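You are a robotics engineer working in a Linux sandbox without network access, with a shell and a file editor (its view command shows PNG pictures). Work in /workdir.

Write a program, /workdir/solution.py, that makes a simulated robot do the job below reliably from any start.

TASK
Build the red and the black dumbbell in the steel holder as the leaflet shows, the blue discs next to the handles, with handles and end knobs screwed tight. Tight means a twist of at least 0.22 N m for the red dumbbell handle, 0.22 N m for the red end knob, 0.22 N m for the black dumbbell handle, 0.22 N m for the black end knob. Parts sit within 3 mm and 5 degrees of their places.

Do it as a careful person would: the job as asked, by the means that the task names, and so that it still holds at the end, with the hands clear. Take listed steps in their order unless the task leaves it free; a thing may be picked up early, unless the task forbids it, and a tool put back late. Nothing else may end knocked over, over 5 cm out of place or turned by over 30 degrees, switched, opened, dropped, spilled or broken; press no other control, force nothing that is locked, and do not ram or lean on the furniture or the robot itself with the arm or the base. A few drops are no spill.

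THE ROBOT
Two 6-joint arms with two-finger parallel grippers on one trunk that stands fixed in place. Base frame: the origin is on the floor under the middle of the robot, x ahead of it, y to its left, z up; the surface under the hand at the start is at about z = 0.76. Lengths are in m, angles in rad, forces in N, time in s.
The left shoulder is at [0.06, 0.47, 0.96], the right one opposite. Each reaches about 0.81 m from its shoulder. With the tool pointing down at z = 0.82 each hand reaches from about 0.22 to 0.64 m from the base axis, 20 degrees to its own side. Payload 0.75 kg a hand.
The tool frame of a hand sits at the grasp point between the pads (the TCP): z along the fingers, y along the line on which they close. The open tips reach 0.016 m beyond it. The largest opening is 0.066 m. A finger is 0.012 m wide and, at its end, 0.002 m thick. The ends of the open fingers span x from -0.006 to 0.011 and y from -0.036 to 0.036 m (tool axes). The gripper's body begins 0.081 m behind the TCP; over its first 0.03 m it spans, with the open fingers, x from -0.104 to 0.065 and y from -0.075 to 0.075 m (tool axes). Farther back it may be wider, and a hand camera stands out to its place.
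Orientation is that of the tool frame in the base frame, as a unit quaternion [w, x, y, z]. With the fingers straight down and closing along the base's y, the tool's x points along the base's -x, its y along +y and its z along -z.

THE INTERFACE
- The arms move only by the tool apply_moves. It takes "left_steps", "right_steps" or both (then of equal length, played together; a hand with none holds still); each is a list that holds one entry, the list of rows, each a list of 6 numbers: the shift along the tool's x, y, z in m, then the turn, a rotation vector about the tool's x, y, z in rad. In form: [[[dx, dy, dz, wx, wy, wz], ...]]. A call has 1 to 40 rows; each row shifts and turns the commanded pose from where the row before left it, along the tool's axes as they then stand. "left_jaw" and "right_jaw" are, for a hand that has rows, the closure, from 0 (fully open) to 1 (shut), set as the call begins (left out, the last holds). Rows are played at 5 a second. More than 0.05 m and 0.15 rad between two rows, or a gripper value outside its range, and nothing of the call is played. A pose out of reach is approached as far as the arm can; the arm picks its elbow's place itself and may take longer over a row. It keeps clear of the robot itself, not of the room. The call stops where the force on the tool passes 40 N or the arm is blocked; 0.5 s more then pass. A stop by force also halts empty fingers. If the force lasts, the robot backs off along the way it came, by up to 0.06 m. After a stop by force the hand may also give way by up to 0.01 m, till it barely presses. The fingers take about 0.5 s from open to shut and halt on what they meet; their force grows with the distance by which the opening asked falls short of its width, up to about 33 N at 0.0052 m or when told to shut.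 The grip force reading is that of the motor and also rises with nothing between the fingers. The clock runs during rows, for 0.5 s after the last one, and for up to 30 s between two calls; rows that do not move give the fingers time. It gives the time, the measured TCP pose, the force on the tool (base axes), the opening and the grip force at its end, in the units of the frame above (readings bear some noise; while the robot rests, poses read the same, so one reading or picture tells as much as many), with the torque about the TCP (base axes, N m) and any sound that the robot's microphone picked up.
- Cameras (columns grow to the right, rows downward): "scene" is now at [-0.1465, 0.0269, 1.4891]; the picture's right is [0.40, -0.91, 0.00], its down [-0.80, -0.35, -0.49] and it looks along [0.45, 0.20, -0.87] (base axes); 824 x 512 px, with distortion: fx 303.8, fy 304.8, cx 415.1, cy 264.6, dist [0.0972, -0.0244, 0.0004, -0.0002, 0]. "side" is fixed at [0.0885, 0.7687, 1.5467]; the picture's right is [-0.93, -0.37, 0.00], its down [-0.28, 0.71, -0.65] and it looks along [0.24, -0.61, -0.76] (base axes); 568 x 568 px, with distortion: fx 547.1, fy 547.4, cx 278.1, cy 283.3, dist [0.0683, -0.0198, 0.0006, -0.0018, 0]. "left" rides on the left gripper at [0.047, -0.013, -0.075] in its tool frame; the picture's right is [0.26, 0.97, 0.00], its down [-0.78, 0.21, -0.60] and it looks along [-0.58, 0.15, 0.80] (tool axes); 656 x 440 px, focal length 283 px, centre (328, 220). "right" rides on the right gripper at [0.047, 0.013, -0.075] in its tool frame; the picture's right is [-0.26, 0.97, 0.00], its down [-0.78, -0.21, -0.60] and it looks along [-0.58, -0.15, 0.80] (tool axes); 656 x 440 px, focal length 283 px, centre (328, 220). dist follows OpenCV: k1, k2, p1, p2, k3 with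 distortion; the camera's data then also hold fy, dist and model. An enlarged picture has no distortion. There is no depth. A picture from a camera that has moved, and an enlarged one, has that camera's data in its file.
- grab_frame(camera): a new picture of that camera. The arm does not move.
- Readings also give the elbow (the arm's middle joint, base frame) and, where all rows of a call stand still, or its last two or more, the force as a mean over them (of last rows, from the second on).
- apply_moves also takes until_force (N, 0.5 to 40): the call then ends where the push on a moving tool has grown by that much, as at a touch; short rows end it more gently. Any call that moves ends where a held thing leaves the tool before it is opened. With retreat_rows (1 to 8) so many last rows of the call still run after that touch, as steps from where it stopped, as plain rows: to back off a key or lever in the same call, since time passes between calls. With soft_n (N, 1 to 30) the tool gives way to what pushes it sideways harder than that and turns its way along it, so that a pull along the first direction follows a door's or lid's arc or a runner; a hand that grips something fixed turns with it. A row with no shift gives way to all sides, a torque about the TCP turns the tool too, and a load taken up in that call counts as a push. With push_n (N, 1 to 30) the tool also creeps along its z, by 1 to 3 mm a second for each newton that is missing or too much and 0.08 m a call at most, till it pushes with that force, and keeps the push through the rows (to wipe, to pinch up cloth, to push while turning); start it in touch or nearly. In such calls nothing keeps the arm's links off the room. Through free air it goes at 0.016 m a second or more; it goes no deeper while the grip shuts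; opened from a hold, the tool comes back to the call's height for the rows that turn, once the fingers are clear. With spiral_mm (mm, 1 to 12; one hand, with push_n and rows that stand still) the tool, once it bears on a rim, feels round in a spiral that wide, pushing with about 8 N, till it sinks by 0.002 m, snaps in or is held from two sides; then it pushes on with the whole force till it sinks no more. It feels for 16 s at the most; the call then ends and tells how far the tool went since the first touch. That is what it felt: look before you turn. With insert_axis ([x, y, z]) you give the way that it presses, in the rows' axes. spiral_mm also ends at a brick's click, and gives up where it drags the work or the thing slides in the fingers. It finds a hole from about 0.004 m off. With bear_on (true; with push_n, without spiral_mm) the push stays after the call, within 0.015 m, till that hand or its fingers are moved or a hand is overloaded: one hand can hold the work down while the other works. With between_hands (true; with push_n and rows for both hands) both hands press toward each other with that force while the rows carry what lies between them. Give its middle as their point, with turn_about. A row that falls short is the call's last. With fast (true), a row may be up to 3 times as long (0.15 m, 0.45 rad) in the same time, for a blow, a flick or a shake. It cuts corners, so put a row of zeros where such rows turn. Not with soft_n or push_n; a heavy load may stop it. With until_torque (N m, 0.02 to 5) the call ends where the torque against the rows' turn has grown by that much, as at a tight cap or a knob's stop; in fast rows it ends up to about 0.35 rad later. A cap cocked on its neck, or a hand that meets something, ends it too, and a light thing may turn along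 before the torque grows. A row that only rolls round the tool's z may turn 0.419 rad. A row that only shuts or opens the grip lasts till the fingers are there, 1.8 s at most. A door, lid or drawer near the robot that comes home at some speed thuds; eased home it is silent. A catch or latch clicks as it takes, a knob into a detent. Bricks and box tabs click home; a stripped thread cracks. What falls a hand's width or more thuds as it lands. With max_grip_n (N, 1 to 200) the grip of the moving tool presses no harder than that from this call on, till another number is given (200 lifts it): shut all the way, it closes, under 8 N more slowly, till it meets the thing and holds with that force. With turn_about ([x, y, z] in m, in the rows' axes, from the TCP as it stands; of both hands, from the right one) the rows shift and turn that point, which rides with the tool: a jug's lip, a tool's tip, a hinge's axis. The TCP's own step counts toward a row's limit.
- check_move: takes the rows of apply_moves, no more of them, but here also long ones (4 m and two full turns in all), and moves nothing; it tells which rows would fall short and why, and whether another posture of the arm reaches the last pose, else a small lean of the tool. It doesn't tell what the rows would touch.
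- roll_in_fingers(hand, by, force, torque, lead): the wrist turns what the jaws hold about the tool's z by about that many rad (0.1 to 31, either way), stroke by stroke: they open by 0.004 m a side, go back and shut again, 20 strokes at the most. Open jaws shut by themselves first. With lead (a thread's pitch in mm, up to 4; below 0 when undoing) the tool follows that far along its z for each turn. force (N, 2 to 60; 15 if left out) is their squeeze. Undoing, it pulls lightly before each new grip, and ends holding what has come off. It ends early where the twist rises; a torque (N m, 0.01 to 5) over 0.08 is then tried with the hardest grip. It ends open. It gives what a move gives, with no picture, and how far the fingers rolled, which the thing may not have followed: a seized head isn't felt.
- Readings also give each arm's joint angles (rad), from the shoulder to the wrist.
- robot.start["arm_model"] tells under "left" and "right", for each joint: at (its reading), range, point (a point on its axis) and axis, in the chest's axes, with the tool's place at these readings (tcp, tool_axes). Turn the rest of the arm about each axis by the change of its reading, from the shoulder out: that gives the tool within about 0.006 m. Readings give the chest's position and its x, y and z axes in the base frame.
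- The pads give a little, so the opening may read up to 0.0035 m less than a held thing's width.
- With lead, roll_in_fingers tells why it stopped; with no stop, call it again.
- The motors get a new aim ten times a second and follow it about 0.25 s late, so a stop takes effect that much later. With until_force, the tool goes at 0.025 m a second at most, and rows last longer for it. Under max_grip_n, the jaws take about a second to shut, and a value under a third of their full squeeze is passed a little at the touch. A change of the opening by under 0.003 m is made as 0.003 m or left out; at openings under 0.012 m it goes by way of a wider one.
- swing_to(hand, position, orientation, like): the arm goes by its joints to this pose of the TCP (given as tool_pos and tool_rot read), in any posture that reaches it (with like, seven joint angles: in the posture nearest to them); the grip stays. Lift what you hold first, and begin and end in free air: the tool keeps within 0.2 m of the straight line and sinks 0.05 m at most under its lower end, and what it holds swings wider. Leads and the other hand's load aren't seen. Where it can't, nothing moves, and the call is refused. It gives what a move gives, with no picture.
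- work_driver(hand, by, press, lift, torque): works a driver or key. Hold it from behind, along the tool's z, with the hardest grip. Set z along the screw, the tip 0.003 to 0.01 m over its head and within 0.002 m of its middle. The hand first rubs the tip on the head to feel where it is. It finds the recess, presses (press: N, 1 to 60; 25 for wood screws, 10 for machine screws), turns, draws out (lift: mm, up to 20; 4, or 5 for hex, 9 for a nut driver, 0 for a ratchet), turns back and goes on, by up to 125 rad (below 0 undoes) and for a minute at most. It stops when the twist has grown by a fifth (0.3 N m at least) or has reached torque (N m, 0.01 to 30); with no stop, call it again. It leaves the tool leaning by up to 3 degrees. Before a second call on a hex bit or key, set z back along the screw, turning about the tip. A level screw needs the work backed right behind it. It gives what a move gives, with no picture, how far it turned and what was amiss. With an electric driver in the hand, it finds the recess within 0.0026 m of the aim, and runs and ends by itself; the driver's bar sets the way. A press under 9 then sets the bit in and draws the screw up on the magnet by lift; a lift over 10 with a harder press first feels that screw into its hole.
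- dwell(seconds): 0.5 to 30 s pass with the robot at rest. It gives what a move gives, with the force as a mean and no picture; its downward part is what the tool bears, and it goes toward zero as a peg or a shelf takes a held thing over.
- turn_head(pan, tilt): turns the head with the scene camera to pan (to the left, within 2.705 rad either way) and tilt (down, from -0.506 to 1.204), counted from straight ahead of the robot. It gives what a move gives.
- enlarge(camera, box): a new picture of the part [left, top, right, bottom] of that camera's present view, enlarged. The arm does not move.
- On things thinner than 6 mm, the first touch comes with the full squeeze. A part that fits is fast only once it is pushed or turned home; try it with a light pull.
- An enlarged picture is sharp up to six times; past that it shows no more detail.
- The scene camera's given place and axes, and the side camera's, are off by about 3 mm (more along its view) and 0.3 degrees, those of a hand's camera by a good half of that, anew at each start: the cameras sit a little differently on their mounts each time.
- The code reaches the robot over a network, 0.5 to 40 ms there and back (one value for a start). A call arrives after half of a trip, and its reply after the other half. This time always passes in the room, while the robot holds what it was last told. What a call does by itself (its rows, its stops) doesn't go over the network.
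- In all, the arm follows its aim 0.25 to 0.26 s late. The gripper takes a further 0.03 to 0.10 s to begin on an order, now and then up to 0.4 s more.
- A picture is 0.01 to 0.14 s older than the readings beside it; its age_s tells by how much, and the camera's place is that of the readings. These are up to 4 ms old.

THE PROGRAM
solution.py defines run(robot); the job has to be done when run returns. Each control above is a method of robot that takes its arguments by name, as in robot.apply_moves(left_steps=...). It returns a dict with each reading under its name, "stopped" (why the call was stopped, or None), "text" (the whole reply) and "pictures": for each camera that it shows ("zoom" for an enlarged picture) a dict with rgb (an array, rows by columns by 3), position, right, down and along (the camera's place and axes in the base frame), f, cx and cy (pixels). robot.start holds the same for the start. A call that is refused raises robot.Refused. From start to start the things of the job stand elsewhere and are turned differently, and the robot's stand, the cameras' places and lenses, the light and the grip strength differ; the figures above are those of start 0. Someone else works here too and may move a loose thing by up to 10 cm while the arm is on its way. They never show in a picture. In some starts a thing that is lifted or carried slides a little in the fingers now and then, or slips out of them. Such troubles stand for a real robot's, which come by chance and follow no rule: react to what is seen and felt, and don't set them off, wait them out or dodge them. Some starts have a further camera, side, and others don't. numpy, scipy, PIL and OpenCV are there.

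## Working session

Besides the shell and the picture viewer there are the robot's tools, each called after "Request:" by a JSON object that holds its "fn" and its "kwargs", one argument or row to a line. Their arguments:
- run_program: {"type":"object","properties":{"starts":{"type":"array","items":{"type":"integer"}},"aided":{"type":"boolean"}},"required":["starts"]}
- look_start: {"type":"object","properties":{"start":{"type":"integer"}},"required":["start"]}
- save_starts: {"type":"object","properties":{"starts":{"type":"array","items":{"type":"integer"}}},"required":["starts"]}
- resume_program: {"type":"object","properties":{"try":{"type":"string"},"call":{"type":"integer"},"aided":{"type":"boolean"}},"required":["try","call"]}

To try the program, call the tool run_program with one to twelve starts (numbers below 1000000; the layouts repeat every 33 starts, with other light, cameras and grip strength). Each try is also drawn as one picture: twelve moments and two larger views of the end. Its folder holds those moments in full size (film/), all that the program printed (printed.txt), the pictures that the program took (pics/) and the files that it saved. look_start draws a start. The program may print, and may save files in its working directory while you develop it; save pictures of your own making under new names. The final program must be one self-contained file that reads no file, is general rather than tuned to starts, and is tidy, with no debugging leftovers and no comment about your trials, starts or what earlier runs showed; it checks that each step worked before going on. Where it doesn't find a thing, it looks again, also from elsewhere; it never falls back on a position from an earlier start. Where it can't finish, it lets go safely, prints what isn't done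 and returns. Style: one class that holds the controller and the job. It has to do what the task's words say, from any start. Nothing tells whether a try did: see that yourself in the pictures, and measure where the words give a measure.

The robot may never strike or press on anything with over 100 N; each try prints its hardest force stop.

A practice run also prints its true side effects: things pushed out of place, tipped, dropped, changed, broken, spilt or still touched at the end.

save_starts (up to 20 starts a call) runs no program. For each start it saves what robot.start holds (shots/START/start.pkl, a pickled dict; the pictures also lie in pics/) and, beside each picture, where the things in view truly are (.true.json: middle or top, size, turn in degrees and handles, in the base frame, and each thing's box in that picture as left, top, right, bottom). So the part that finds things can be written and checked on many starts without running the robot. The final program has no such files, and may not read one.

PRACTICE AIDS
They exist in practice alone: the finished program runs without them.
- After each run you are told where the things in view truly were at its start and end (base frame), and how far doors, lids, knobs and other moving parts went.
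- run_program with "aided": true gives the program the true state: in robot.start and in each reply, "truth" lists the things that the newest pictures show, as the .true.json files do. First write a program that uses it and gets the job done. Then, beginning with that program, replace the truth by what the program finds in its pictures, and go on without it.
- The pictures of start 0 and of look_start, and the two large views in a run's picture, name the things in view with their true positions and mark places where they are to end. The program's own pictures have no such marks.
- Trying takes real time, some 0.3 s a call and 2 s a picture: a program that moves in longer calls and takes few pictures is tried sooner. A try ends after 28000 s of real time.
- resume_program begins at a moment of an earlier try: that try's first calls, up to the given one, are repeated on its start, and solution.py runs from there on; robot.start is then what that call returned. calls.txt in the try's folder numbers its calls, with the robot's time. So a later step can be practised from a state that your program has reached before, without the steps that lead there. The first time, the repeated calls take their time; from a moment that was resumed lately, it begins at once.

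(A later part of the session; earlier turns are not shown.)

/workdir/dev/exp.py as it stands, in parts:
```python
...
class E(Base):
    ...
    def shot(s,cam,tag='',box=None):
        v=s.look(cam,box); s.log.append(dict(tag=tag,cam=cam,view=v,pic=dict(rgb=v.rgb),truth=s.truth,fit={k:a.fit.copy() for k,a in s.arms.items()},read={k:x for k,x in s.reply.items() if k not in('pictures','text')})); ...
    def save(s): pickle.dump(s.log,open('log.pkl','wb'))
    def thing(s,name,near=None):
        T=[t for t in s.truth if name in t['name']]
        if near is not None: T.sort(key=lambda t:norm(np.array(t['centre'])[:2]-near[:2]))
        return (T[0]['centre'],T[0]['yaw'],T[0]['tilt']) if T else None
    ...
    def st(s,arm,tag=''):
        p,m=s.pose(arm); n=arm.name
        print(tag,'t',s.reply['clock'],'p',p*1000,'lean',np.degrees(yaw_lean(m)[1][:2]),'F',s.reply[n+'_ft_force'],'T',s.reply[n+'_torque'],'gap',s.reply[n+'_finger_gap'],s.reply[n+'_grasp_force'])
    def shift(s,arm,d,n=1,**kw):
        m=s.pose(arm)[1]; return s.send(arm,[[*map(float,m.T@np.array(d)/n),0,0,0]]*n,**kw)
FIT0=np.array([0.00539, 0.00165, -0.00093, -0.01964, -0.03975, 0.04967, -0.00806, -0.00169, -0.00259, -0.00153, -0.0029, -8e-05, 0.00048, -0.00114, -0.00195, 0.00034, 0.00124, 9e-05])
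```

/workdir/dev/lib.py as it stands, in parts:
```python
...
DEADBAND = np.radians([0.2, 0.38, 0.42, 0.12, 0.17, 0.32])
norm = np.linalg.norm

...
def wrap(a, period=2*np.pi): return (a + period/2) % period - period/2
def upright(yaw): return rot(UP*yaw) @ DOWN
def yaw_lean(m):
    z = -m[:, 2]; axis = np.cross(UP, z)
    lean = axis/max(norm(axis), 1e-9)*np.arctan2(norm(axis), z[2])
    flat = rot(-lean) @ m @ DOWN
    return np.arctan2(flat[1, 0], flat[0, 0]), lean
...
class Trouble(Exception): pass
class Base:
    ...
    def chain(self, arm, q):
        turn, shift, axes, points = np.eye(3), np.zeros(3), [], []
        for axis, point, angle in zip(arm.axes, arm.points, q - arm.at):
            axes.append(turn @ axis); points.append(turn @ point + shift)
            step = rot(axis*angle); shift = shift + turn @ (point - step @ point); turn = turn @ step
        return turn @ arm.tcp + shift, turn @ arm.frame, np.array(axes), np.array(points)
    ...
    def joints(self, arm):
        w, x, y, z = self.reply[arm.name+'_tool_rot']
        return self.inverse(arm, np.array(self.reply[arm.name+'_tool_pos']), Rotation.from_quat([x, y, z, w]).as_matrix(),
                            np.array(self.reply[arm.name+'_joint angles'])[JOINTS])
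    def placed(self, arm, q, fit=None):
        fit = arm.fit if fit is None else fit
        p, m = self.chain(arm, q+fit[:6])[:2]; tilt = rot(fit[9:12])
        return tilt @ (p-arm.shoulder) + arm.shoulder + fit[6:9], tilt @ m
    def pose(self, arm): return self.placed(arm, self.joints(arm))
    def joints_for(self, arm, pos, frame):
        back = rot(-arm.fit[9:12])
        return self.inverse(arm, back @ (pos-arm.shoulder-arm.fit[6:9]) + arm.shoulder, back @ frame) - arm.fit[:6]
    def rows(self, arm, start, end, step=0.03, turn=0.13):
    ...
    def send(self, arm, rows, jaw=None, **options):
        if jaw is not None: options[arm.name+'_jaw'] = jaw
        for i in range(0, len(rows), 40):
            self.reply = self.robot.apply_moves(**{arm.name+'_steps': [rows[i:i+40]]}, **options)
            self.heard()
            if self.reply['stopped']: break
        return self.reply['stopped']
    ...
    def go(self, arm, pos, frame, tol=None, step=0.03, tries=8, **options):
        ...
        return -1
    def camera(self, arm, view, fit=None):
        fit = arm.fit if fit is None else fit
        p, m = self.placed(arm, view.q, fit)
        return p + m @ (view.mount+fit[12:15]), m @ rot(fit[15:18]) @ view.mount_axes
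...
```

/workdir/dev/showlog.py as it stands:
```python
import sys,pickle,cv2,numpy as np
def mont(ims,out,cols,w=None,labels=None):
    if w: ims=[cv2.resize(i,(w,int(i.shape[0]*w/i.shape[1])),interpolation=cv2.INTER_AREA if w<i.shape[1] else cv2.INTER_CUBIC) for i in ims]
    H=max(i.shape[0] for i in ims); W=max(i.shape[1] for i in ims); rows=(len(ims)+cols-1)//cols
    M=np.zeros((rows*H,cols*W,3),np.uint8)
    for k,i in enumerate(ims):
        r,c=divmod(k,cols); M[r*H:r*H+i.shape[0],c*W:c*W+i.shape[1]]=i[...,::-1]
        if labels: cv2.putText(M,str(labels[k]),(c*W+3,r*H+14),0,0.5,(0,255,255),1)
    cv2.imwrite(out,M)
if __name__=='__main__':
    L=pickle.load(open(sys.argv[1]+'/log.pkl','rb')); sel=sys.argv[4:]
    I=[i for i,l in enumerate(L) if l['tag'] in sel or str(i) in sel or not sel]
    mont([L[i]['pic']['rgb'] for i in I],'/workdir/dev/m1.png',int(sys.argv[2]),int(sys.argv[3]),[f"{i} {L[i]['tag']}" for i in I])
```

Request:
{"fn": "run_program", "kwargs": {
  "starts": [0],
  "aided": true
}}

```text
start 0: the program ran to its end; ended at 132 s after 103 calls; force stops 0; side effects: none; picture: runs/010_start0/film.png
truly, at the start (base frame, m): steel dumbbell holder middle [0.366, 0.149, 0.77], turned 8.0 degrees; red dumbbell end middle [0.441, 0.45, 0.809], turned -87.0 degrees; small weight disc middle [0.277, 0.53, 0.771], turned -87.0 degrees; middle weight disc middle [0.365, -0.115, 0.773], turned -90.0 degrees; large weight disc middle [0.365, 0.358, 0.774], turned -87.0 degrees; large weight disc middle [0.285, -0.027, 0.774], turned -90.0 degrees; middle weight disc middle [0.285, -0.203, 0.773], turned -90.0 degrees; small weight disc middle [0.281, 0.442, 0.771], turned -87.0 degrees; black dumbbell end middle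 [0.445, -0.115, 0.809], turned -90.0 degrees; small weight disc middle [0.365, -0.203, 0.771], turned -90.0 degrees; middle weight disc middle [0.361, 0.446, 0.773], turned -87.0 degrees; large weight disc middle [0.285, 0.354, 0.774], turned -87.0 degrees; large weight disc middle [0.285, -0.115, 0.774], turned -90.0 degrees; middle weight disc middle [0.357, 0.534, 0.773], turned -87.0 degrees; small weight disc middle [0.365, -0.027, 0.771], turned -90.0 degrees; red dumbbell handle middle [0.437, 0.538, 0.86], turned -87.0 degrees
truly, at the end (base frame, m): steel dumbbell holder middle [0.366, 0.149, 0.77], turned 8.0 degrees; red dumbbell end middle [0.441, 0.45, 0.809], turned -87.0 degrees; small weight disc middle [0.277, 0.53, 0.771], turned -87.0 degrees; middle weight disc middle [0.365, -0.115, 0.773], turned -90.0 degrees; large weight disc middle [0.365, 0.358, 0.774], turned -87.0 degrees; large weight disc middle [0.285, -0.027, 0.774], turned -90.0 degrees; middle weight disc middle [0.285, -0.203, 0.773], turned -90.0 degrees; small weight disc middle [0.281, 0.442, 0.771], turned -87.0 degrees; black dumbbell end middle [0.445, -0.115, 0.809], turned -90.0 degrees; small weight disc middle [0.365, -0.203, 0.771], turned -90.0 degrees; middle weight disc middle [0.361, 0.446, 0.773], turned -87.0 degrees; large weight disc middle [0.285, 0.354, 0.774], turned -87.0 degrees; large weight disc middle [0.285, -0.115, 0.774], turned -90.0 degrees; middle weight disc middle [0.357, 0.534, 0.773], turned -87.0 degrees; small weight disc middle [0.365, -0.027, 0.771], turned -90.0 degrees; red dumbbell handle middle [0.437, 0.538, 0.86], turned -87.0 degrees
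A ['1.5/-2.5', '1.2/-0.2', '1.9/0.1', '1.2/-0.6', '1.6/0.9', '0.4/-2.2', '1.9/-0.1', '1.1/0.2'] later 1.4/-0.1 [ 0.22 -0.06  0.  ]
[[-1.1, -1.0, -1.2, -1.1, -1.1, -0.8], [1.2, 1.5, 1.5, 1.5, 1.7, 1.3], [-2.0, -4.9, -7.6, -10.7, -13.0, -16.5]]
B ['0.2/-3.1', '0.6/0.1', '0.6/0.1', '1.1/-0.3', '1.3/-0.2', '0.1/-0.9', '0.4/0.2', '1.3/0.3'] later 1.6/-0.1 [ 0.05 -0.25  0.  ]
[[-0.3, 0.2, 0.9, 0.5, 0.7, 1.3], [1.5, 0.9, 1.3, 1.4, 1.5, 1.3], [-2.2, -4.9, -8.0, -10.8, -14.9, -16.8]]
C ['0.6/-0.1', '3.5/0.5', '2.5/0.9', '2.0/-1.2', '1.6/-2.1', '0.8/1.6', '1.7/3.4', '1.1/-0.3'] later 1.4/-0.6 [ 0.03  0.11 -0.  ]
[[-0.5, -0.4, -0.4, -0.3, 0.2, 0.8], [0.8, 0.9, 0.9, 0.9, 1.6, 1.2], [-3.3, -6.9, -10.6, -12.4, -15.1, -17.6]]
A ['0.4/3.9', '0.2/1.2', '1.4/2.5', '0.1/-1.5', '2.3/-2.1', '0.1/0.5', '1.1/-0.9', '1.7/2.6'] later 1.5/2.2 [ 0.2   0.31 -0.  ]
[[0.7, 0.9, 1.1, 0.9, 1.5, 1.6], [-1.3, -1.4, -1.7, -1.3, -1.2, -0.9], [-1.5, -6.2, -10.6, -15.9, -17.6, -21.4]]
B ['1.3/5.5', '1.1/1.5', '1.7/0.2', '0.9/1.1', '1.0/1.2', '2.2/-2.2', '0.9/-0.3', '0.9/0.2'] later 0.7/-0.2 [-0.22  0.06  0.  ]
[[0.2, 0.1, -0.0, -0.3, -0.3, 0.3], [-1.0, -0.9, -0.6, -0.2, -0.3, -0.6], [-3.4, -7.5, -11.2, -17.4, -21.0, -23.1]]
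C ['1.8/-3.3', '1.0/-1.2', '0.4/0.9', '2.2/-2.2', '2.8/-0.5', '3.0/-1.7', '4.2/3.7', '0.5/-1.6'] later 0.4/-1.9 [ 0.17  0.19 -0.  ]
[[-0.1, 0.3, 0.3, 0.5, -0.0, 0.2], [-0.3, -0.6, -0.7, -0.6, -0.2, -0.2], [-6.9, -7.3, -12.9, -16.5, -21.1, -23.8]]
```

```bash
cd /workdir; python3 - <<'EOF'
s=open('dev/lib.py').read()
s=s.replace("    def camera(self, arm, view, fit=None):",'''    def align(self, arm, pos, frame, tol=0.0007, tries=8):
        goal = self.joints_for(arm, np.array(pos, float), frame)
        aim, new = self.joints(arm)+arm.slack, goal-np.sign(BACK_OFF)*DEADBAND
        for k in range(tries):
            a, b, c = (self.chain(arm, q)[:2] for q in (aim, new+BACK_OFF, new))
            stopped = self.send(arm, self.rows(arm, a, b)+[[0]*6]+self.rows(arm, b, c, step=0.005)+[[0]*6])
            q = self.joints(arm); aim = new
            arm.slack = np.clip(aim-q, -DEADBAND, DEADBAND)
            if stopped: raise Trouble('the %s arm was stopped: %s' % (arm.name, stopped))
            miss = self.placed(arm, q)[0]-pos
            if norm(miss[:2]) < tol*(1+k/10) and abs(miss[2]) < 0.002: break
            new = aim+(goal-q)*(0.9 if k == 0 else 0.5)
        return k+1, miss
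    def camera(self, arm, view, fit=None):''')
s=s.replace("norm = np.linalg.norm","BACK_OFF = np.radians([1.0, -1.8, -1.8, 0.8, 3.6, 1.0])\nnorm = np.linalg.norm")
open('dev/lib.py','w').write(s)
EOF
cat >> dev/exp.py <<'EOF'
def pick(e,A,xy,z,yaw,hover=0.05):
    R=upright(yaw); p=e.pose(A)[0]; top=max(p[2],z+0.1)
    e.go(A,[*p[:2],top],e.pose(A)[1]); e.go(A,[*xy,top],R,jaw=0); e.go(A,[*xy,z+hover],R)
    print(' align',e.align(A,[*xy,z+0.03],R,tol=0.001)); e.shot(A.name,'prepick')
    e.go(A,[*xy,z+.002],R,step=0.006); e.go(A,[*xy,z],R); e.st(A,' at')
    e.send(A,[[0]*6]*4,jaw=1); e.st(A,' shut'); e.shot(A.name,'shut')
    e.go(A,[*xy,z+0.04],R,step=0.01); e.shot(A.name,'lift'); e.st(A,' lift')
def inhand(e,A,name):
    p,m=e.pose(A); t=e.thing(name,p); d=m.T@(np.array(t[0])-p); print(' inhand',d*1000,t); return d,t
EOF
cat > solution.py <<'EOF'
import sys; sys.path.insert(0,'/workdir/dev')
from exp import *
def run(robot):
    e=E(robot); L=e.L; L.fit=FIT0
    try:
        e.go(e.R,[0.33,-0.35,1.08],upright(0))
        a=np.radians(8); S=[np.array([0.366,0.149])+k*0.058*np.array([np.cos(a),np.sin(a)]) for k in (1,-1)]
        pick(e,L,[0.441,0.45],0.85,0.0)
        d,t=inhand(e,L,'red dumbbell end')
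        yaw=a+wrap(-np.radians(t[1])+yaw_lean(e.pose(L)[1])[0]+np.pi/2,np.pi/3)-np.pi/3*0; R=upright(a+wrap(yaw-a,np.pi/3)-np.pi/3*1)
        # size says the end's own x runs across flats
        yaw=a+wrap(yaw_lean(e.pose(L)[1])[0]-np.radians(t[1]),np.pi/3)-np.pi/3; R=upright(yaw); print('yaw',np.degrees(yaw))
        e.go(L,[0.42,0.4,0.93],upright(0)); e.go(L,[*S[0],0.93],R); e.shot('left','e0')
        e.align(L,[*S[0],0.873],R); e.shot('left','e1'); d,t=inhand(e,L,'red dumbbell end')
        print(e.align(L,np.r_[S[0],0.781+0.0445+0.003]-R@d,R)); e.shot('left','e2'); print(e.thing('red dumbbell end'),e.thing('holder'))
        for k in range(5): e.shift(L,[0,0,-0.004],2); e.st(L,'down')
        e.shot('left','e3'); print(e.thing('red dumbbell end'))
        e.send(L,[[0]*6]*3,jaw=0.4); e.shift(L,[0,0,0.06],6); e.shot('left','e4'); rod=e.thing('red dumbbell end'); print(rod)
        rod=np.array(rod[0]); top=rod[2]+0.0445
        pick(e,L,[0.281,0.442],0.782,0.0); d,t=inhand(e,L,'small')
        e.shot('left','held',[200,40,460,260])
        e.go(L,[0.3,0.4,0.92],upright(0)); e.go(L,[*rod[:2],0.92],R)
        C=np.r_[rod[:2],top+0.0075+0.003]
        e.align(L,C-R@d+R@[-0.045,0.013,-0.005],R); e.shot('left','over'); e.shot('left','over',[270,0,400,110])
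        for off in (0,1.5,-1.5,2.5,-2.5,3.5):
            T=C-R@d+np.array([0.7,0.7,0])*off/1000
            k,miss=e.align(L,T,R); z0=e.pose(L)[0]
            if off==0: e.shot('left','d1')
            out=[]
            for j in range(3): e.shift(L,[0,0,-0.008],4); out.append(((e.pose(L)[0]-(C-R@d))*1000).round(1).tolist())
            e.shot('left','d2'); print('off',off,k,miss*1000,out,e.reply['left_ft_force'],e.thing('red dumbbell end'),e.thing('small',C))
            e.shift(L,[0,0,0.04],8); L.slack=np.zeros(6)
    finally: e.save()
EOF
```

```text
(no output)
```

Request:
{"fn": "run_program", "kwargs": {
  "starts": [0],
  "aided": true
}}

```text
start 0: the program ran to its end; ended at 156 s after 106 calls; force stops 0; side effects: bell red small high is still touched; picture: runs/011_start0/film.png
truly, at the start (base frame, m): steel dumbbell holder middle [0.366, 0.149, 0.77], turned 8.0 degrees; red dumbbell end middle [0.441, 0.45, 0.809], turned -87.0 degrees; small weight disc middle [0.277, 0.53, 0.771], turned -87.0 degrees; middle weight disc middle [0.365, -0.115, 0.773], turned -90.0 degrees; large weight disc middle [0.365, 0.358, 0.774], turned -87.0 degrees; large weight disc middle [0.285, -0.027, 0.774], turned -90.0 degrees; middle weight disc middle [0.285, -0.203, 0.773], turned -90.0 degrees; small weight disc middle [0.281, 0.442, 0.771], turned -87.0 degrees; black dumbbell end middle [0.445, -0.115, 0.809], turned -90.0 degrees; small weight disc middle [0.365, -0.203, 0.771], turned -90.0 degrees; middle weight disc middle [0.361, 0.446, 0.773], turned -87.0 degrees; large weight disc middle [0.285, 0.354, 0.774], turned -87.0 degrees; large weight disc middle [0.285, -0.115, 0.774], turned -90.0 degrees; middle weight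 disc middle [0.357, 0.534, 0.773], turned -87.0 degrees; small weight disc middle [0.365, -0.027, 0.771], turned -90.0 degrees; red dumbbell handle middle [0.437, 0.538, 0.86], turned -87.0 degrees
truly, at the end (base frame, m): steel dumbbell holder middle [0.366, 0.149, 0.77], turned 8.0 degrees; red dumbbell end middle [0.424, 0.157, 0.817], turned -112.0 degrees; small weight disc middle [0.277, 0.53, 0.771], turned -87.0 degrees; middle weight disc middle [0.365, -0.115, 0.773], turned -90.0 degrees; large weight disc middle [0.365, 0.358, 0.774], turned -87.0 degrees; large weight disc middle [0.285, -0.027, 0.774], turned -90.0 degrees; middle weight disc middle [0.285, -0.203, 0.773], turned -90.0 degrees; small weight disc middle [0.422, 0.163, 0.879], turned -102.0 degrees; black dumbbell end middle [0.445, -0.115, 0.809], turned -90.0 degrees; small weight disc middle [0.365, -0.203, 0.771], turned -90.0 degrees; middle weight disc middle [0.361, 0.446, 0.773], turned -87.0 degrees; large weight disc middle [0.285, 0.354, 0.774], turned -87.0 degrees; large weight disc middle [0.285, -0.115, 0.774], turned -90.0 degrees; middle weight disc middle [0.357, 0.534, 0.773], turned -87.0 degrees; small weight disc middle [0.365, -0.027, 0.771], turned -90.0 degrees; red dumbbell handle middle [0.437, 0.538, 0.86], turned -87.0 degrees
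, -0.01] gap 0.0112 32.9
 lift t 17.7 p [437.12 450.57 881.3 ] lean [0.11 1.82] F [-0.8, -0.6, -6.7] T [-0.01, -0.03, 0.05] gap 0.0112 33.2
 inhand [ 0.82  0.35 41.34] ([0.435, 0.451, 0.84], -87.0, 2)
yaw -25.07123330139188
 inhand [ 0.2   0.71 42.49] ([0.424, 0.158, 0.831], -108.0, 0)
(2, array([-0., -0.,  0.]))
([0.423, 0.156, 0.829], -108.0, 0) ([0.366, 0.149, 0.77], 8.0, 0)
down t 34.1 p [423.25 155.8  868.54] lean [-0.03 -0.25] F [1.3, -1.9, -0.4] T [0.03, 0.07, 0.07] gap 0.0112 32.6
down t 35.0 p [422.96 156.5  864.5 ] lean [ 0.14 -0.05] F [-0.5, -0.1, -1.0] T [0.01, 0.05, 0.09] gap 0.0112 33.1
down t 36.0 p [423.76 156.38 864.04] lean [ 0.08 -0.27] F [-0.1, -0.3, 7.3] T [0.14, 0.15, -0.01] gap 0.0112 33.5
down t 36.9 p [426.15 155.67 863.45] lean [-0.42 -0.85] F [1.8, -2.1, 5.2] T [0.03, 0.11, 0.03] gap 0.0112 32.9
down t 37.8 p [425.65 156.28 859.13] lean [-0.5  -0.71] F [1.0, -1.2, 8.8] T [0.03, -0.02, -0.01] gap 0.0112 33.1
([0.425, 0.157, 0.817], -109.0, 2)
([0.423, 0.157, 0.817], -110.0, 0)
 align (4, array([-0.,  0., -0.]))
 at t 55.6 p [282.44 442.18 781.53] lean [-0.   -0.38] F [3.4, 0.2, -0.9] T [0.02, 0.04, -0.08] gap 0.066 0.0
 shut t 57.1 p [282.74 441.85 781.45] lean [-0.   -0.49] F [3.1, 0.2, 1.6] T [0.0, 0.16, 0.01] gap 0.0475 33.3
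 lift t 58.7 p [277.53 442.17 819.5 ] lean [0.09 0.75] F [-0.3, 0.8, -5.4] T [-0.05, -0.02, -0.03] gap 0.0475 33.0
 inhand [ 1.39  0.81 10.52] ([0.276, 0.443, 0.809], -88.0, 1)
off 0 3 [ 0.75  0.29 -1.42] [[-0.1, 1.1, -8.8], [-0.3, 1.1, -17.1], [-0.4, 1.2, -25.8]] [0.2, -1.3, 0.4] ([0.423, 0.157, 0.817], -113.0, 0) ([0.423, 0.158, 0.846], -113.0, 0)
off 1.5 4 [ 0.    0.15 -0.09] [[2.3, 1.0, -2.8], [2.8, 0.2, -9.6], [3.0, -0.5, -13.3]] [1.4, -1.7, 13.7] ([0.424, 0.157, 0.817], -112.0, 0) ([0.425, 0.157, 0.861], -103.0, 13)
off -1.5 2 [0.08 0.03 1.09] [[-0.2, -1.4, -4.0], [1.8, -2.3, -4.7], [1.8, -0.7, -18.3]] [0.9, -0.2, 10.5] ([0.423, 0.157, 0.817], -112.0, 0) ([0.423, 0.157, 0.856], -102.0, 7)
off 2.5 3 [ 0.11 -0.62  1.62] [[2.4, 2.1, -4.7], [4.5, 0.2, -4.3], [5.4, -1.0, -4.4]] [-1.0, -0.5, 18.8] ([0.425, 0.155, 0.818], -112.0, 3) ([0.427, 0.156, 0.87], -102.0, 1)
off -2.5 4 [-0.02  0.02 -0.43] [[-0.2, -2.2, -4.8], [1.9, -3.1, -4.6], [2.5, -3.3, -4.6]] [-2.0, -0.1, 21.5] ([0.425, 0.156, 0.817], -112.0, 2) ([0.424, 0.154, 0.87], -102.0, 2)
off 3.5 4 [0.83 0.32 0.2 ] [[3.5, 2.7, -5.1], [5.4, 0.9, -4.7], [6.0, -0.0, -4.6]] [-1.7, 0.6, 20.6] ([0.425, 0.155, 0.817], -112.0, 3) ([0.428, 0.157, 0.87], -102.0, 2)
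```

```bash
cd /workdir; R=$(ls -d runs/* | tail -1); head -c 2500 $R/printed.txt; python3 dev/showlog.py $R 4 492 e0 e2 e3 e4 held over d1 d2
```

```text
 align (2, array([-0., -0.,  0.]))
 at t 14.4 p [441.18 449.65 849.74] lean [-0.12 -0.01] F [2.9, -0.9, 0.7] T [-0.01, 0.0, 0.02] gap 0.066 0.0
 shut t 16.1 p [441.28 449.62 849.78] lean [-0.02 -0.25] F [4.4, -1.2, 2.5] T [0.06, 0.09, -0.01] gap 0.0112 32.9
 lift t 17.7 p [437.12 450.57 881.3 ] lean [0.11 1.82] F [-0.8, -0.6, -6.7] T [-0.01, -0.03, 0.05] gap 0.0112 33.2
 inhand [ 0.82  0.35 41.34] ([0.435, 0.451, 0.84], -87.0, 2)
yaw -25.07123330139188
 inhand [ 0.2   0.71 42.49] ([0.424, 0.158, 0.831], -108.0, 0)
(2, array([-0., -0.,  0.]))
([0.423, 0.156, 0.829], -108.0, 0) ([0.366, 0.149, 0.77], 8.0, 0)
down t 34.1 p [423.25 155.8  868.54] lean [-0.03 -0.25] F [1.3, -1.9, -0.4] T [0.03, 0.07, 0.07] gap 0.0112 32.6
down t 35.0 p [422.96 156.5  864.5 ] lean [ 0.14 -0.05] F [-0.5, -0.1, -1.0] T [0.01, 0.05, 0.09] gap 0.0112 33.1
down t 36.0 p [423.76 156.38 864.04] lean [ 0.08 -0.27] F [-0.1, -0.3, 7.3] T [0.14, 0.15, -0.01] gap 0.0112 33.5
down t 36.9 p [426.15 155.67 863.45] lean [-0.42 -0.85] F [1.8, -2.1, 5.2] T [0.03, 0.11, 0.03] gap 0.0112 32.9
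down t 37.8 p [425.65 156.28 859.13] lean [-0.5  -0.71] F [1.0, -1.2, 8.8] T [0.03, -0.02, -0.01] gap 0.0112 33.1
([0.425, 0.157, 0.817], -109.0, 2)
([0.423, 0.157, 0.817], -110.0, 0)
 align (4, array([-0.,  0., -0.]))
 at t 55.6 p [282.44 442.18 781.53] lean [-0.   -0.38] F [3.4, 0.2, -0.9] T [0.02, 0.04, -0.08] gap 0.066 0.0
 shut t 57.1 p [282.74 441.85 781.45] lean [-0.   -0.49] F [3.1, 0.2, 1.6] T [0.0, 0.16, 0.01] gap 0.0475 33.3
 lift t 58.7 p [277.53 442.17 819.5 ] lean [0.09 0.75] F [-0.3, 0.8, -5.4] T [-0.05, -0.02, -0.03] gap 0.0475 33.0
 inhand [ 1.39  0.81 10.52] ([0.276, 0.443, 0.809], -88.0, 1)
off 0 3 [ 0.75  0.29 -1.42] [[-0.1, 1.1, -8.8], [-0.3, 1.1, -17.1], [-0.4, 1.2, -25.8]] [0.2, -1.3, 0.4] ([0.423, 0.157, 0.817], -113.0, 0) ([0.423, 0.158, 0.846], -113.0, 0)
off 1.5 4 [ 0.    0.15 -0.09] [[2.3, 1.0, -2.8], [2.8, 0.2, -9.6], [3.0, -0.5, -13.3]] [1.4, -1.7, 13.7] ([0.424, 0.157, 0.817], -112.0, 0) ([0.425, 0.157, 0.861], -103.0, 13)
off -1.5 2 [0.08 0.03 1.09] [[-0.2, -1.4, -4.0], [1.8, -2.3, -4.7], [1.8, -0.7, -18.3]] [0.9, -0.2, 10.5] ([0.423, 0.157, 0.817], -112.0, 0) ([0.423, 0.157, 0.856], -102.0, 7)
off 2.5 3 [ 0.11 -0.62  1.62] [[2.4, 2.1, -4.7], [4.5, 0.2, -4.3], [5.4, -1.0, -4.4]] [-1.0, -0.5, 18.8] ([0.425, 0.155, 0.818], -112.0, 3) ([0.427, 0.156, 0.87], -102.0, 1)
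off -2.5 4 [-0.02  0.02 -0.43] [[-0.2, -2.2, -4.8], [1.9, -3.1, -4.6], [2.5, -3.3, -4.6]] [-2.0, -0.1, 21.5] ([0.42
```

View /workdir/dev/m1.png

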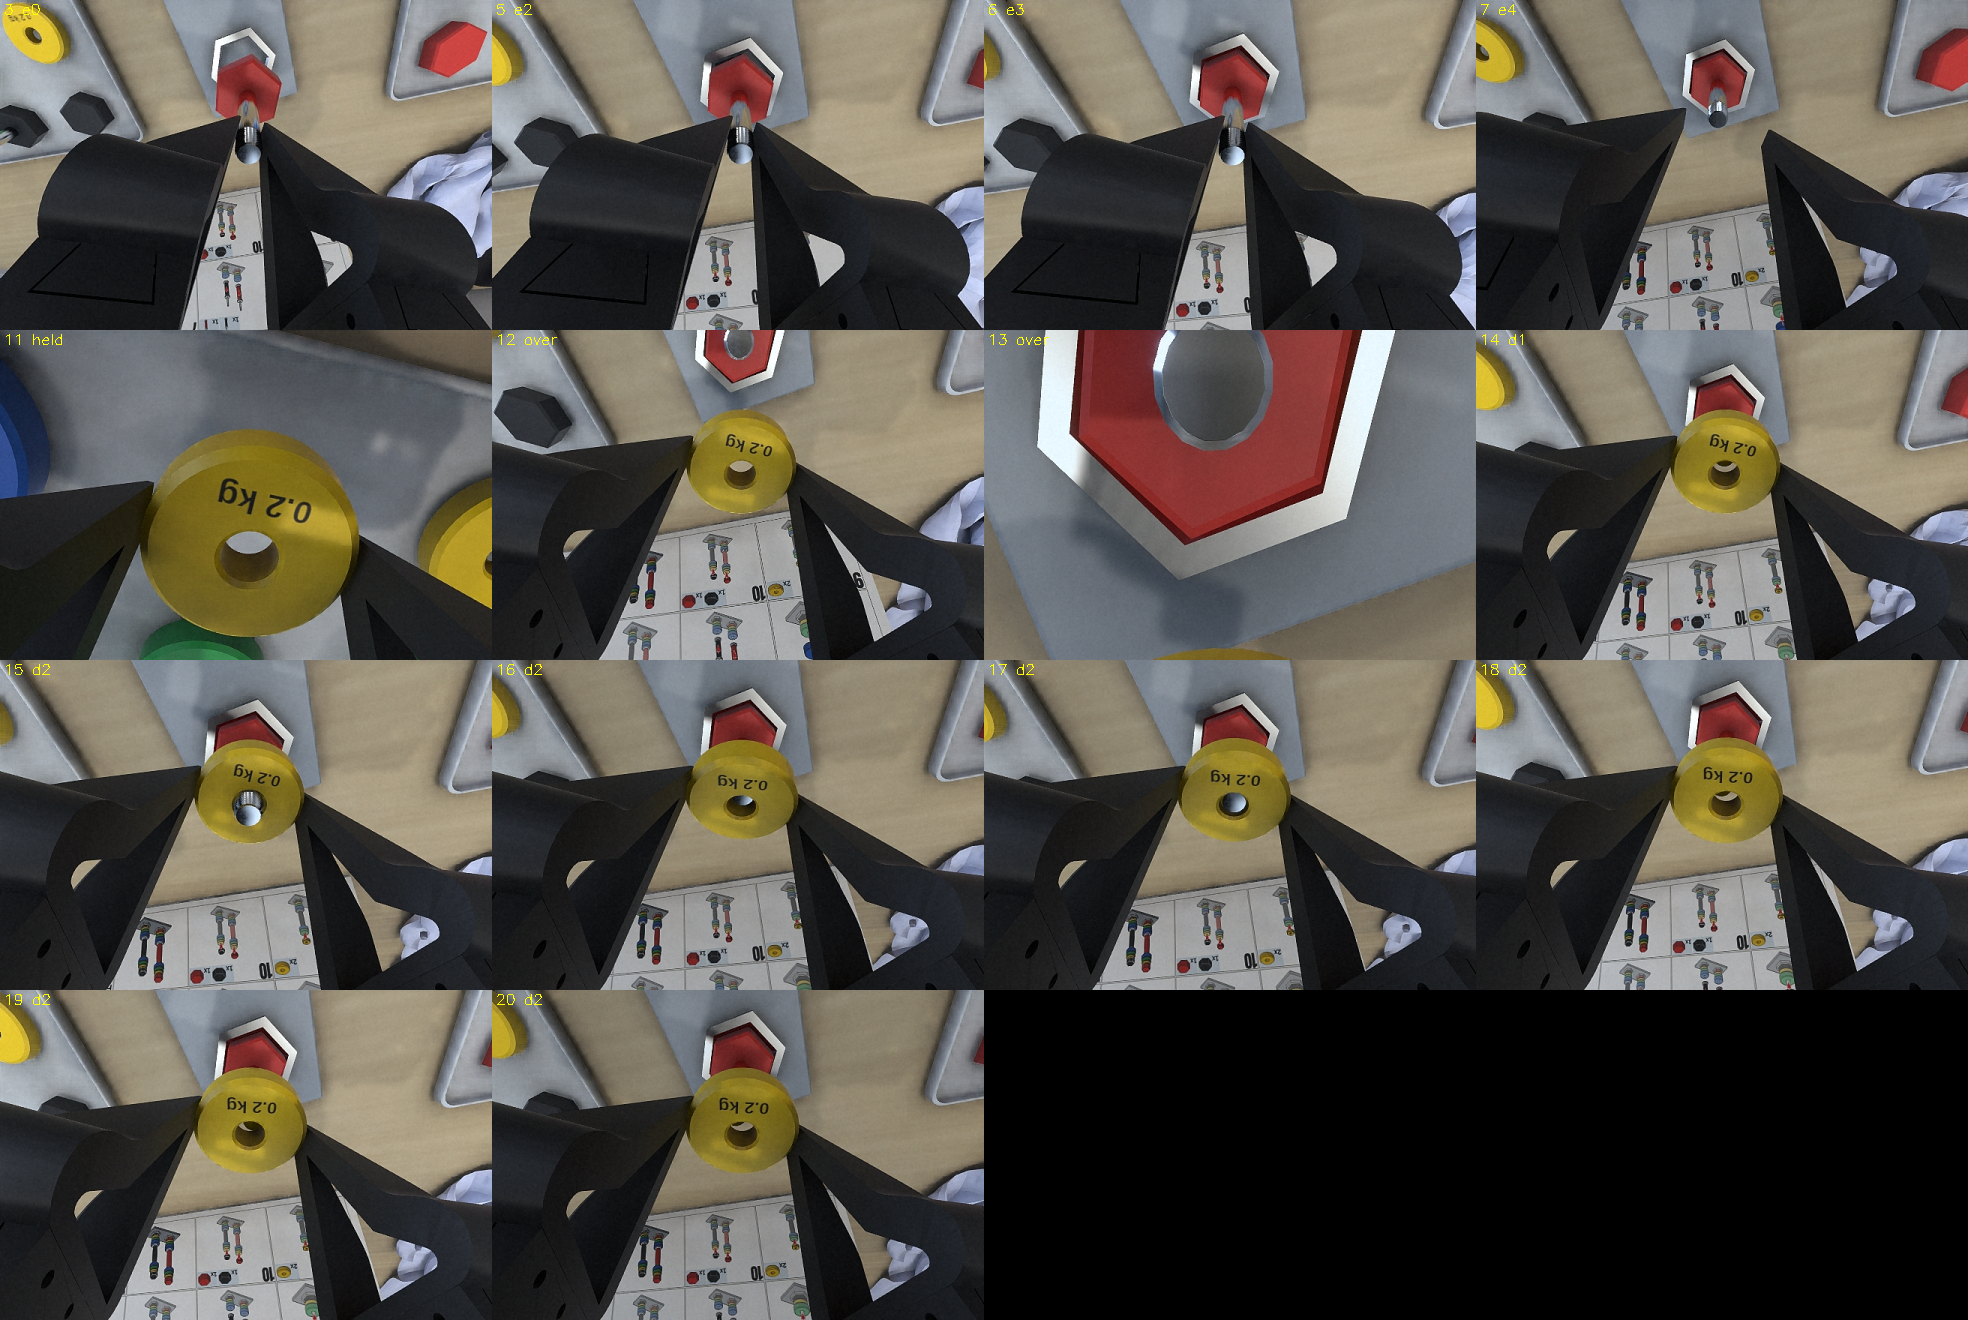

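```bash
cd /workdir; ls; cat dev/lib.py
```

```text
dev
pics
runs
shots
solution.py
start0
from types import SimpleNamespace as Rec
import cv2
import numpy as np
from scipy.optimize import least_squares
from scipy.spatial.transform import Rotation

UP = np.array([0.0, 0.0, 1.0])
DOWN = np.diag([-1.0, 1.0, -1.0])
JOINTS = [0, 1, 3, 4, 5, 6]
DEADBAND = np.radians([0.2, 0.38, 0.42, 0.12, 0.17, 0.32])
BACK_OFF = np.radians([1.0, -1.8, -1.8, 0.8, 3.6, 1.0])
norm = np.linalg.norm

def rot(v): return cv2.Rodrigues(np.asarray(v, float))[0]
def rotvec(m): return Rotation.from_matrix(m).as_rotvec()
def wrap(a, period=2*np.pi): return (a + period/2) % period - period/2
def upright(yaw): return rot(UP*yaw) @ DOWN
def yaw_lean(m):
    z = -m[:, 2]; axis = np.cross(UP, z)
    lean = axis/max(norm(axis), 1e-9)*np.arctan2(norm(axis), z[2])
    flat = rot(-lean) @ m @ DOWN
    return np.arctan2(flat[1, 0], flat[0, 0]), lean
def square(m):
    u, _, vt = np.linalg.svd(m); return u @ vt

class Trouble(Exception): pass

class Base:
    def __init__(self, robot):
        self.robot = robot; self.reply = robot.start; self.arms = {}
        chest = np.array(robot.start['chest position'])
        for name in ('left', 'right'):
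            m = robot.start['arm_model'][name]
            axes = np.array(m['axis'])[JOINTS]; pts = np.array(m['point'])[JOINTS] + chest
            self.arms[name] = Rec(name=name, at=np.array(m['at'])[JOINTS], axes=axes/norm(axes, axis=1)[:, None], points=pts,
                tcp=np.array(m['tcp'])+chest, frame=square(np.array(m['tool_axes']).T), shoulder=pts[1], fit=np.zeros(18), slack=np.zeros(6))
    def chain(self, arm, q):
        turn, shift, axes, points = np.eye(3), np.zeros(3), [], []
        for axis, point, angle in zip(arm.axes, arm.points, q - arm.at):
            axes.append(turn @ axis); points.append(turn @ point + shift)
            step = rot(axis*angle); shift = shift + turn @ (point - step @ point); turn = turn @ step
        return turn @ arm.tcp + shift, turn @ arm.frame, np.array(axes), np.array(points)
    def bearing(self, arm, pos): return np.arctan2(pos[1]-arm.shoulder[1], pos[0]-arm.shoulder[0])
    def inverse(self, arm, pos, frame, q=None):
        if q is None:
            b = self.bearing(arm, pos); s = arm.axes[0, 2]
            q = np.array([s*b, 0.2, 1.4, 0, 1.5, -s*wrap(yaw_lean(frame)[0]-b)])
        for _ in range(40):
            p, m, axes, points = self.chain(arm, q)
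            miss = np.r_[pos-p, rotvec(frame @ m.T)]
            if norm(miss) < 1e-6: return q
            jac = np.vstack([np.cross(axes, p-points).T, axes.T])
            step = np.linalg.solve(jac.T @ jac + 1e-7*np.eye(6), jac.T @ miss)
            q = q + step*min(1, 0.4/abs(step).max())
        raise Trouble('a pose is out of reach')
    def joints(self, arm):
        w, x, y, z = self.reply[arm.name+'_tool_rot']
        return self.inverse(arm, np.array(self.reply[arm.name+'_tool_pos']), Rotation.from_quat([x, y, z, w]).as_matrix(),
                            np.array(self.reply[arm.name+'_joint angles'])[JOINTS])
    def placed(self, arm, q, fit=None):
        fit = arm.fit if fit is None else fit
        p, m = self.chain(arm, q+fit[:6])[:2]; tilt = rot(fit[9:12])
        return tilt @ (p-arm.shoulder) + arm.shoulder + fit[6:9], tilt @ m
    def pose(self, arm): return self.placed(arm, self.joints(arm))
    def joints_for(self, arm, pos, frame):
        back = rot(-arm.fit[9:12])
        return self.inverse(arm, back @ (pos-arm.shoulder-arm.fit[6:9]) + arm.shoulder, back @ frame) - arm.fit[:6]
    def rows(self, arm, start, end, step=0.03, turn=0.13):
        (p0, m0), (p1, m1) = start, end
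        (y0, l0), (y1, l1) = yaw_lean(m0), yaw_lean(m1)
        b0, b1 = self.bearing(arm, p0), self.bearing(arm, p1)
        y0, y1 = b0+wrap(y0-b0), b1+wrap(y1-b1)
        n = int(max(1, np.ceil(norm(p1-p0)/step), np.ceil((abs(y1-y0)+norm(l1-l0))/turn)))
        rows, m = [], m0
        for t in np.arange(1, n+1)/n:
            nxt = rot(l0+(l1-l0)*t) @ upright(y0+(y1-y0)*t)
            rows.append([*map(float, m.T @ (p1-p0)/n), *map(float, rotvec(m.T @ nxt))]); m = nxt
        return rows
    def send(self, arm, rows, jaw=None, **options):
        if jaw is not None: options[arm.name+'_jaw'] = jaw
        for i in range(0, len(rows), 40):
            self.reply = self.robot.apply_moves(**{arm.name+'_steps': [rows[i:i+40]]}, **options)
            self.heard()
            if self.reply['stopped']: break
        return self.reply['stopped']
    def heard(self): pass
    def go(self, arm, pos, frame, tol=None, step=0.03, tries=8, **options):
        goal = self.joints_for(arm, np.array(pos, float), frame)
        for k in range(tries):
            q = self.joints(arm); p, m = self.placed(arm, q)
            if tol and norm(p-pos) < tol and norm(rotvec(m @ frame.T)) < 0.008+tol*2: return k
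            want = np.where(abs(goal-q) > 0.0005, np.sign(goal-q)*DEADBAND, arm.slack)
            rows = self.rows(arm, self.chain(arm, q+arm.slack)[:2], self.chain(arm, goal+want)[:2], step)
            stopped = self.send(arm, rows+[[0]*6]*(tol is not None), **options)
            arm.slack = np.clip(goal+want-self.joints(arm), -DEADBAND, DEADBAND)
            if stopped: raise Trouble('the %s arm was stopped: %s' % (arm.name, stopped))
            if tol is None: return 1
        return -1
    def align(self, arm, pos, frame, tol=0.0007, tries=8):
        goal = self.joints_for(arm, np.array(pos, float), frame)
        aim, new = self.joints(arm)+arm.slack, goal-np.sign(BACK_OFF)*DEADBAND
        for k in range(tries):
            a, b, c = (self.chain(arm, q)[:2] for q in (aim, new+BACK_OFF, new))
            stopped = self.send(arm, self.rows(arm, a, b)+[[0]*6]+self.rows(arm, b, c, step=0.005)+[[0]*6])
            q = self.joints(arm); aim = new
            arm.slack = np.clip(aim-q, -DEADBAND, DEADBAND)
            if stopped: raise Trouble('the %s arm was stopped: %s' % (arm.name, stopped))
            miss = self.placed(arm, q)[0]-pos
            if norm(miss[:2]) < tol*(1+k/10) and abs(miss[2]) < 0.002: break
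            new = aim+(goal-q)*(0.9 if k == 0 else 0.5)
        return k+1, miss
    def camera(self, arm, view, fit=None):
        fit = arm.fit if fit is None else fit
        p, m = self.placed(arm, view.q, fit)
        return p + m @ (view.mount+fit[12:15]), m @ rot(fit[15:18]) @ view.mount_axes
    def look(self, camera, box=None):
        if box is None: r = self.robot.grab_frame(camera=camera); pic = r['pictures'][camera]
        else: r = self.robot.enlarge(camera=camera, box=[int(b) for b in box]); pic = r['pictures']['zoom']
        self.truth = r.get('truth')
        view = Rec(name=camera, rgb=pic['rgb'], f=pic['f'], cx=pic['cx']-0.5, cy=pic['cy']-0.5, pos=np.array(pic['position']),
                   axes=square(np.stack([pic['right'], pic['down'], pic['along']], 1)))
        if camera in self.arms:
            arm = self.arms[camera]; view.q = self.joints(arm); p, m = self.chain(arm, view.q)[:2]
            view.mount, view.mount_axes = m.T @ (view.pos-p), m.T @ view.axes
            view.raw=(view.pos,view.axes)
            view.pos, view.axes = self.camera(arm, view)
        return view
```

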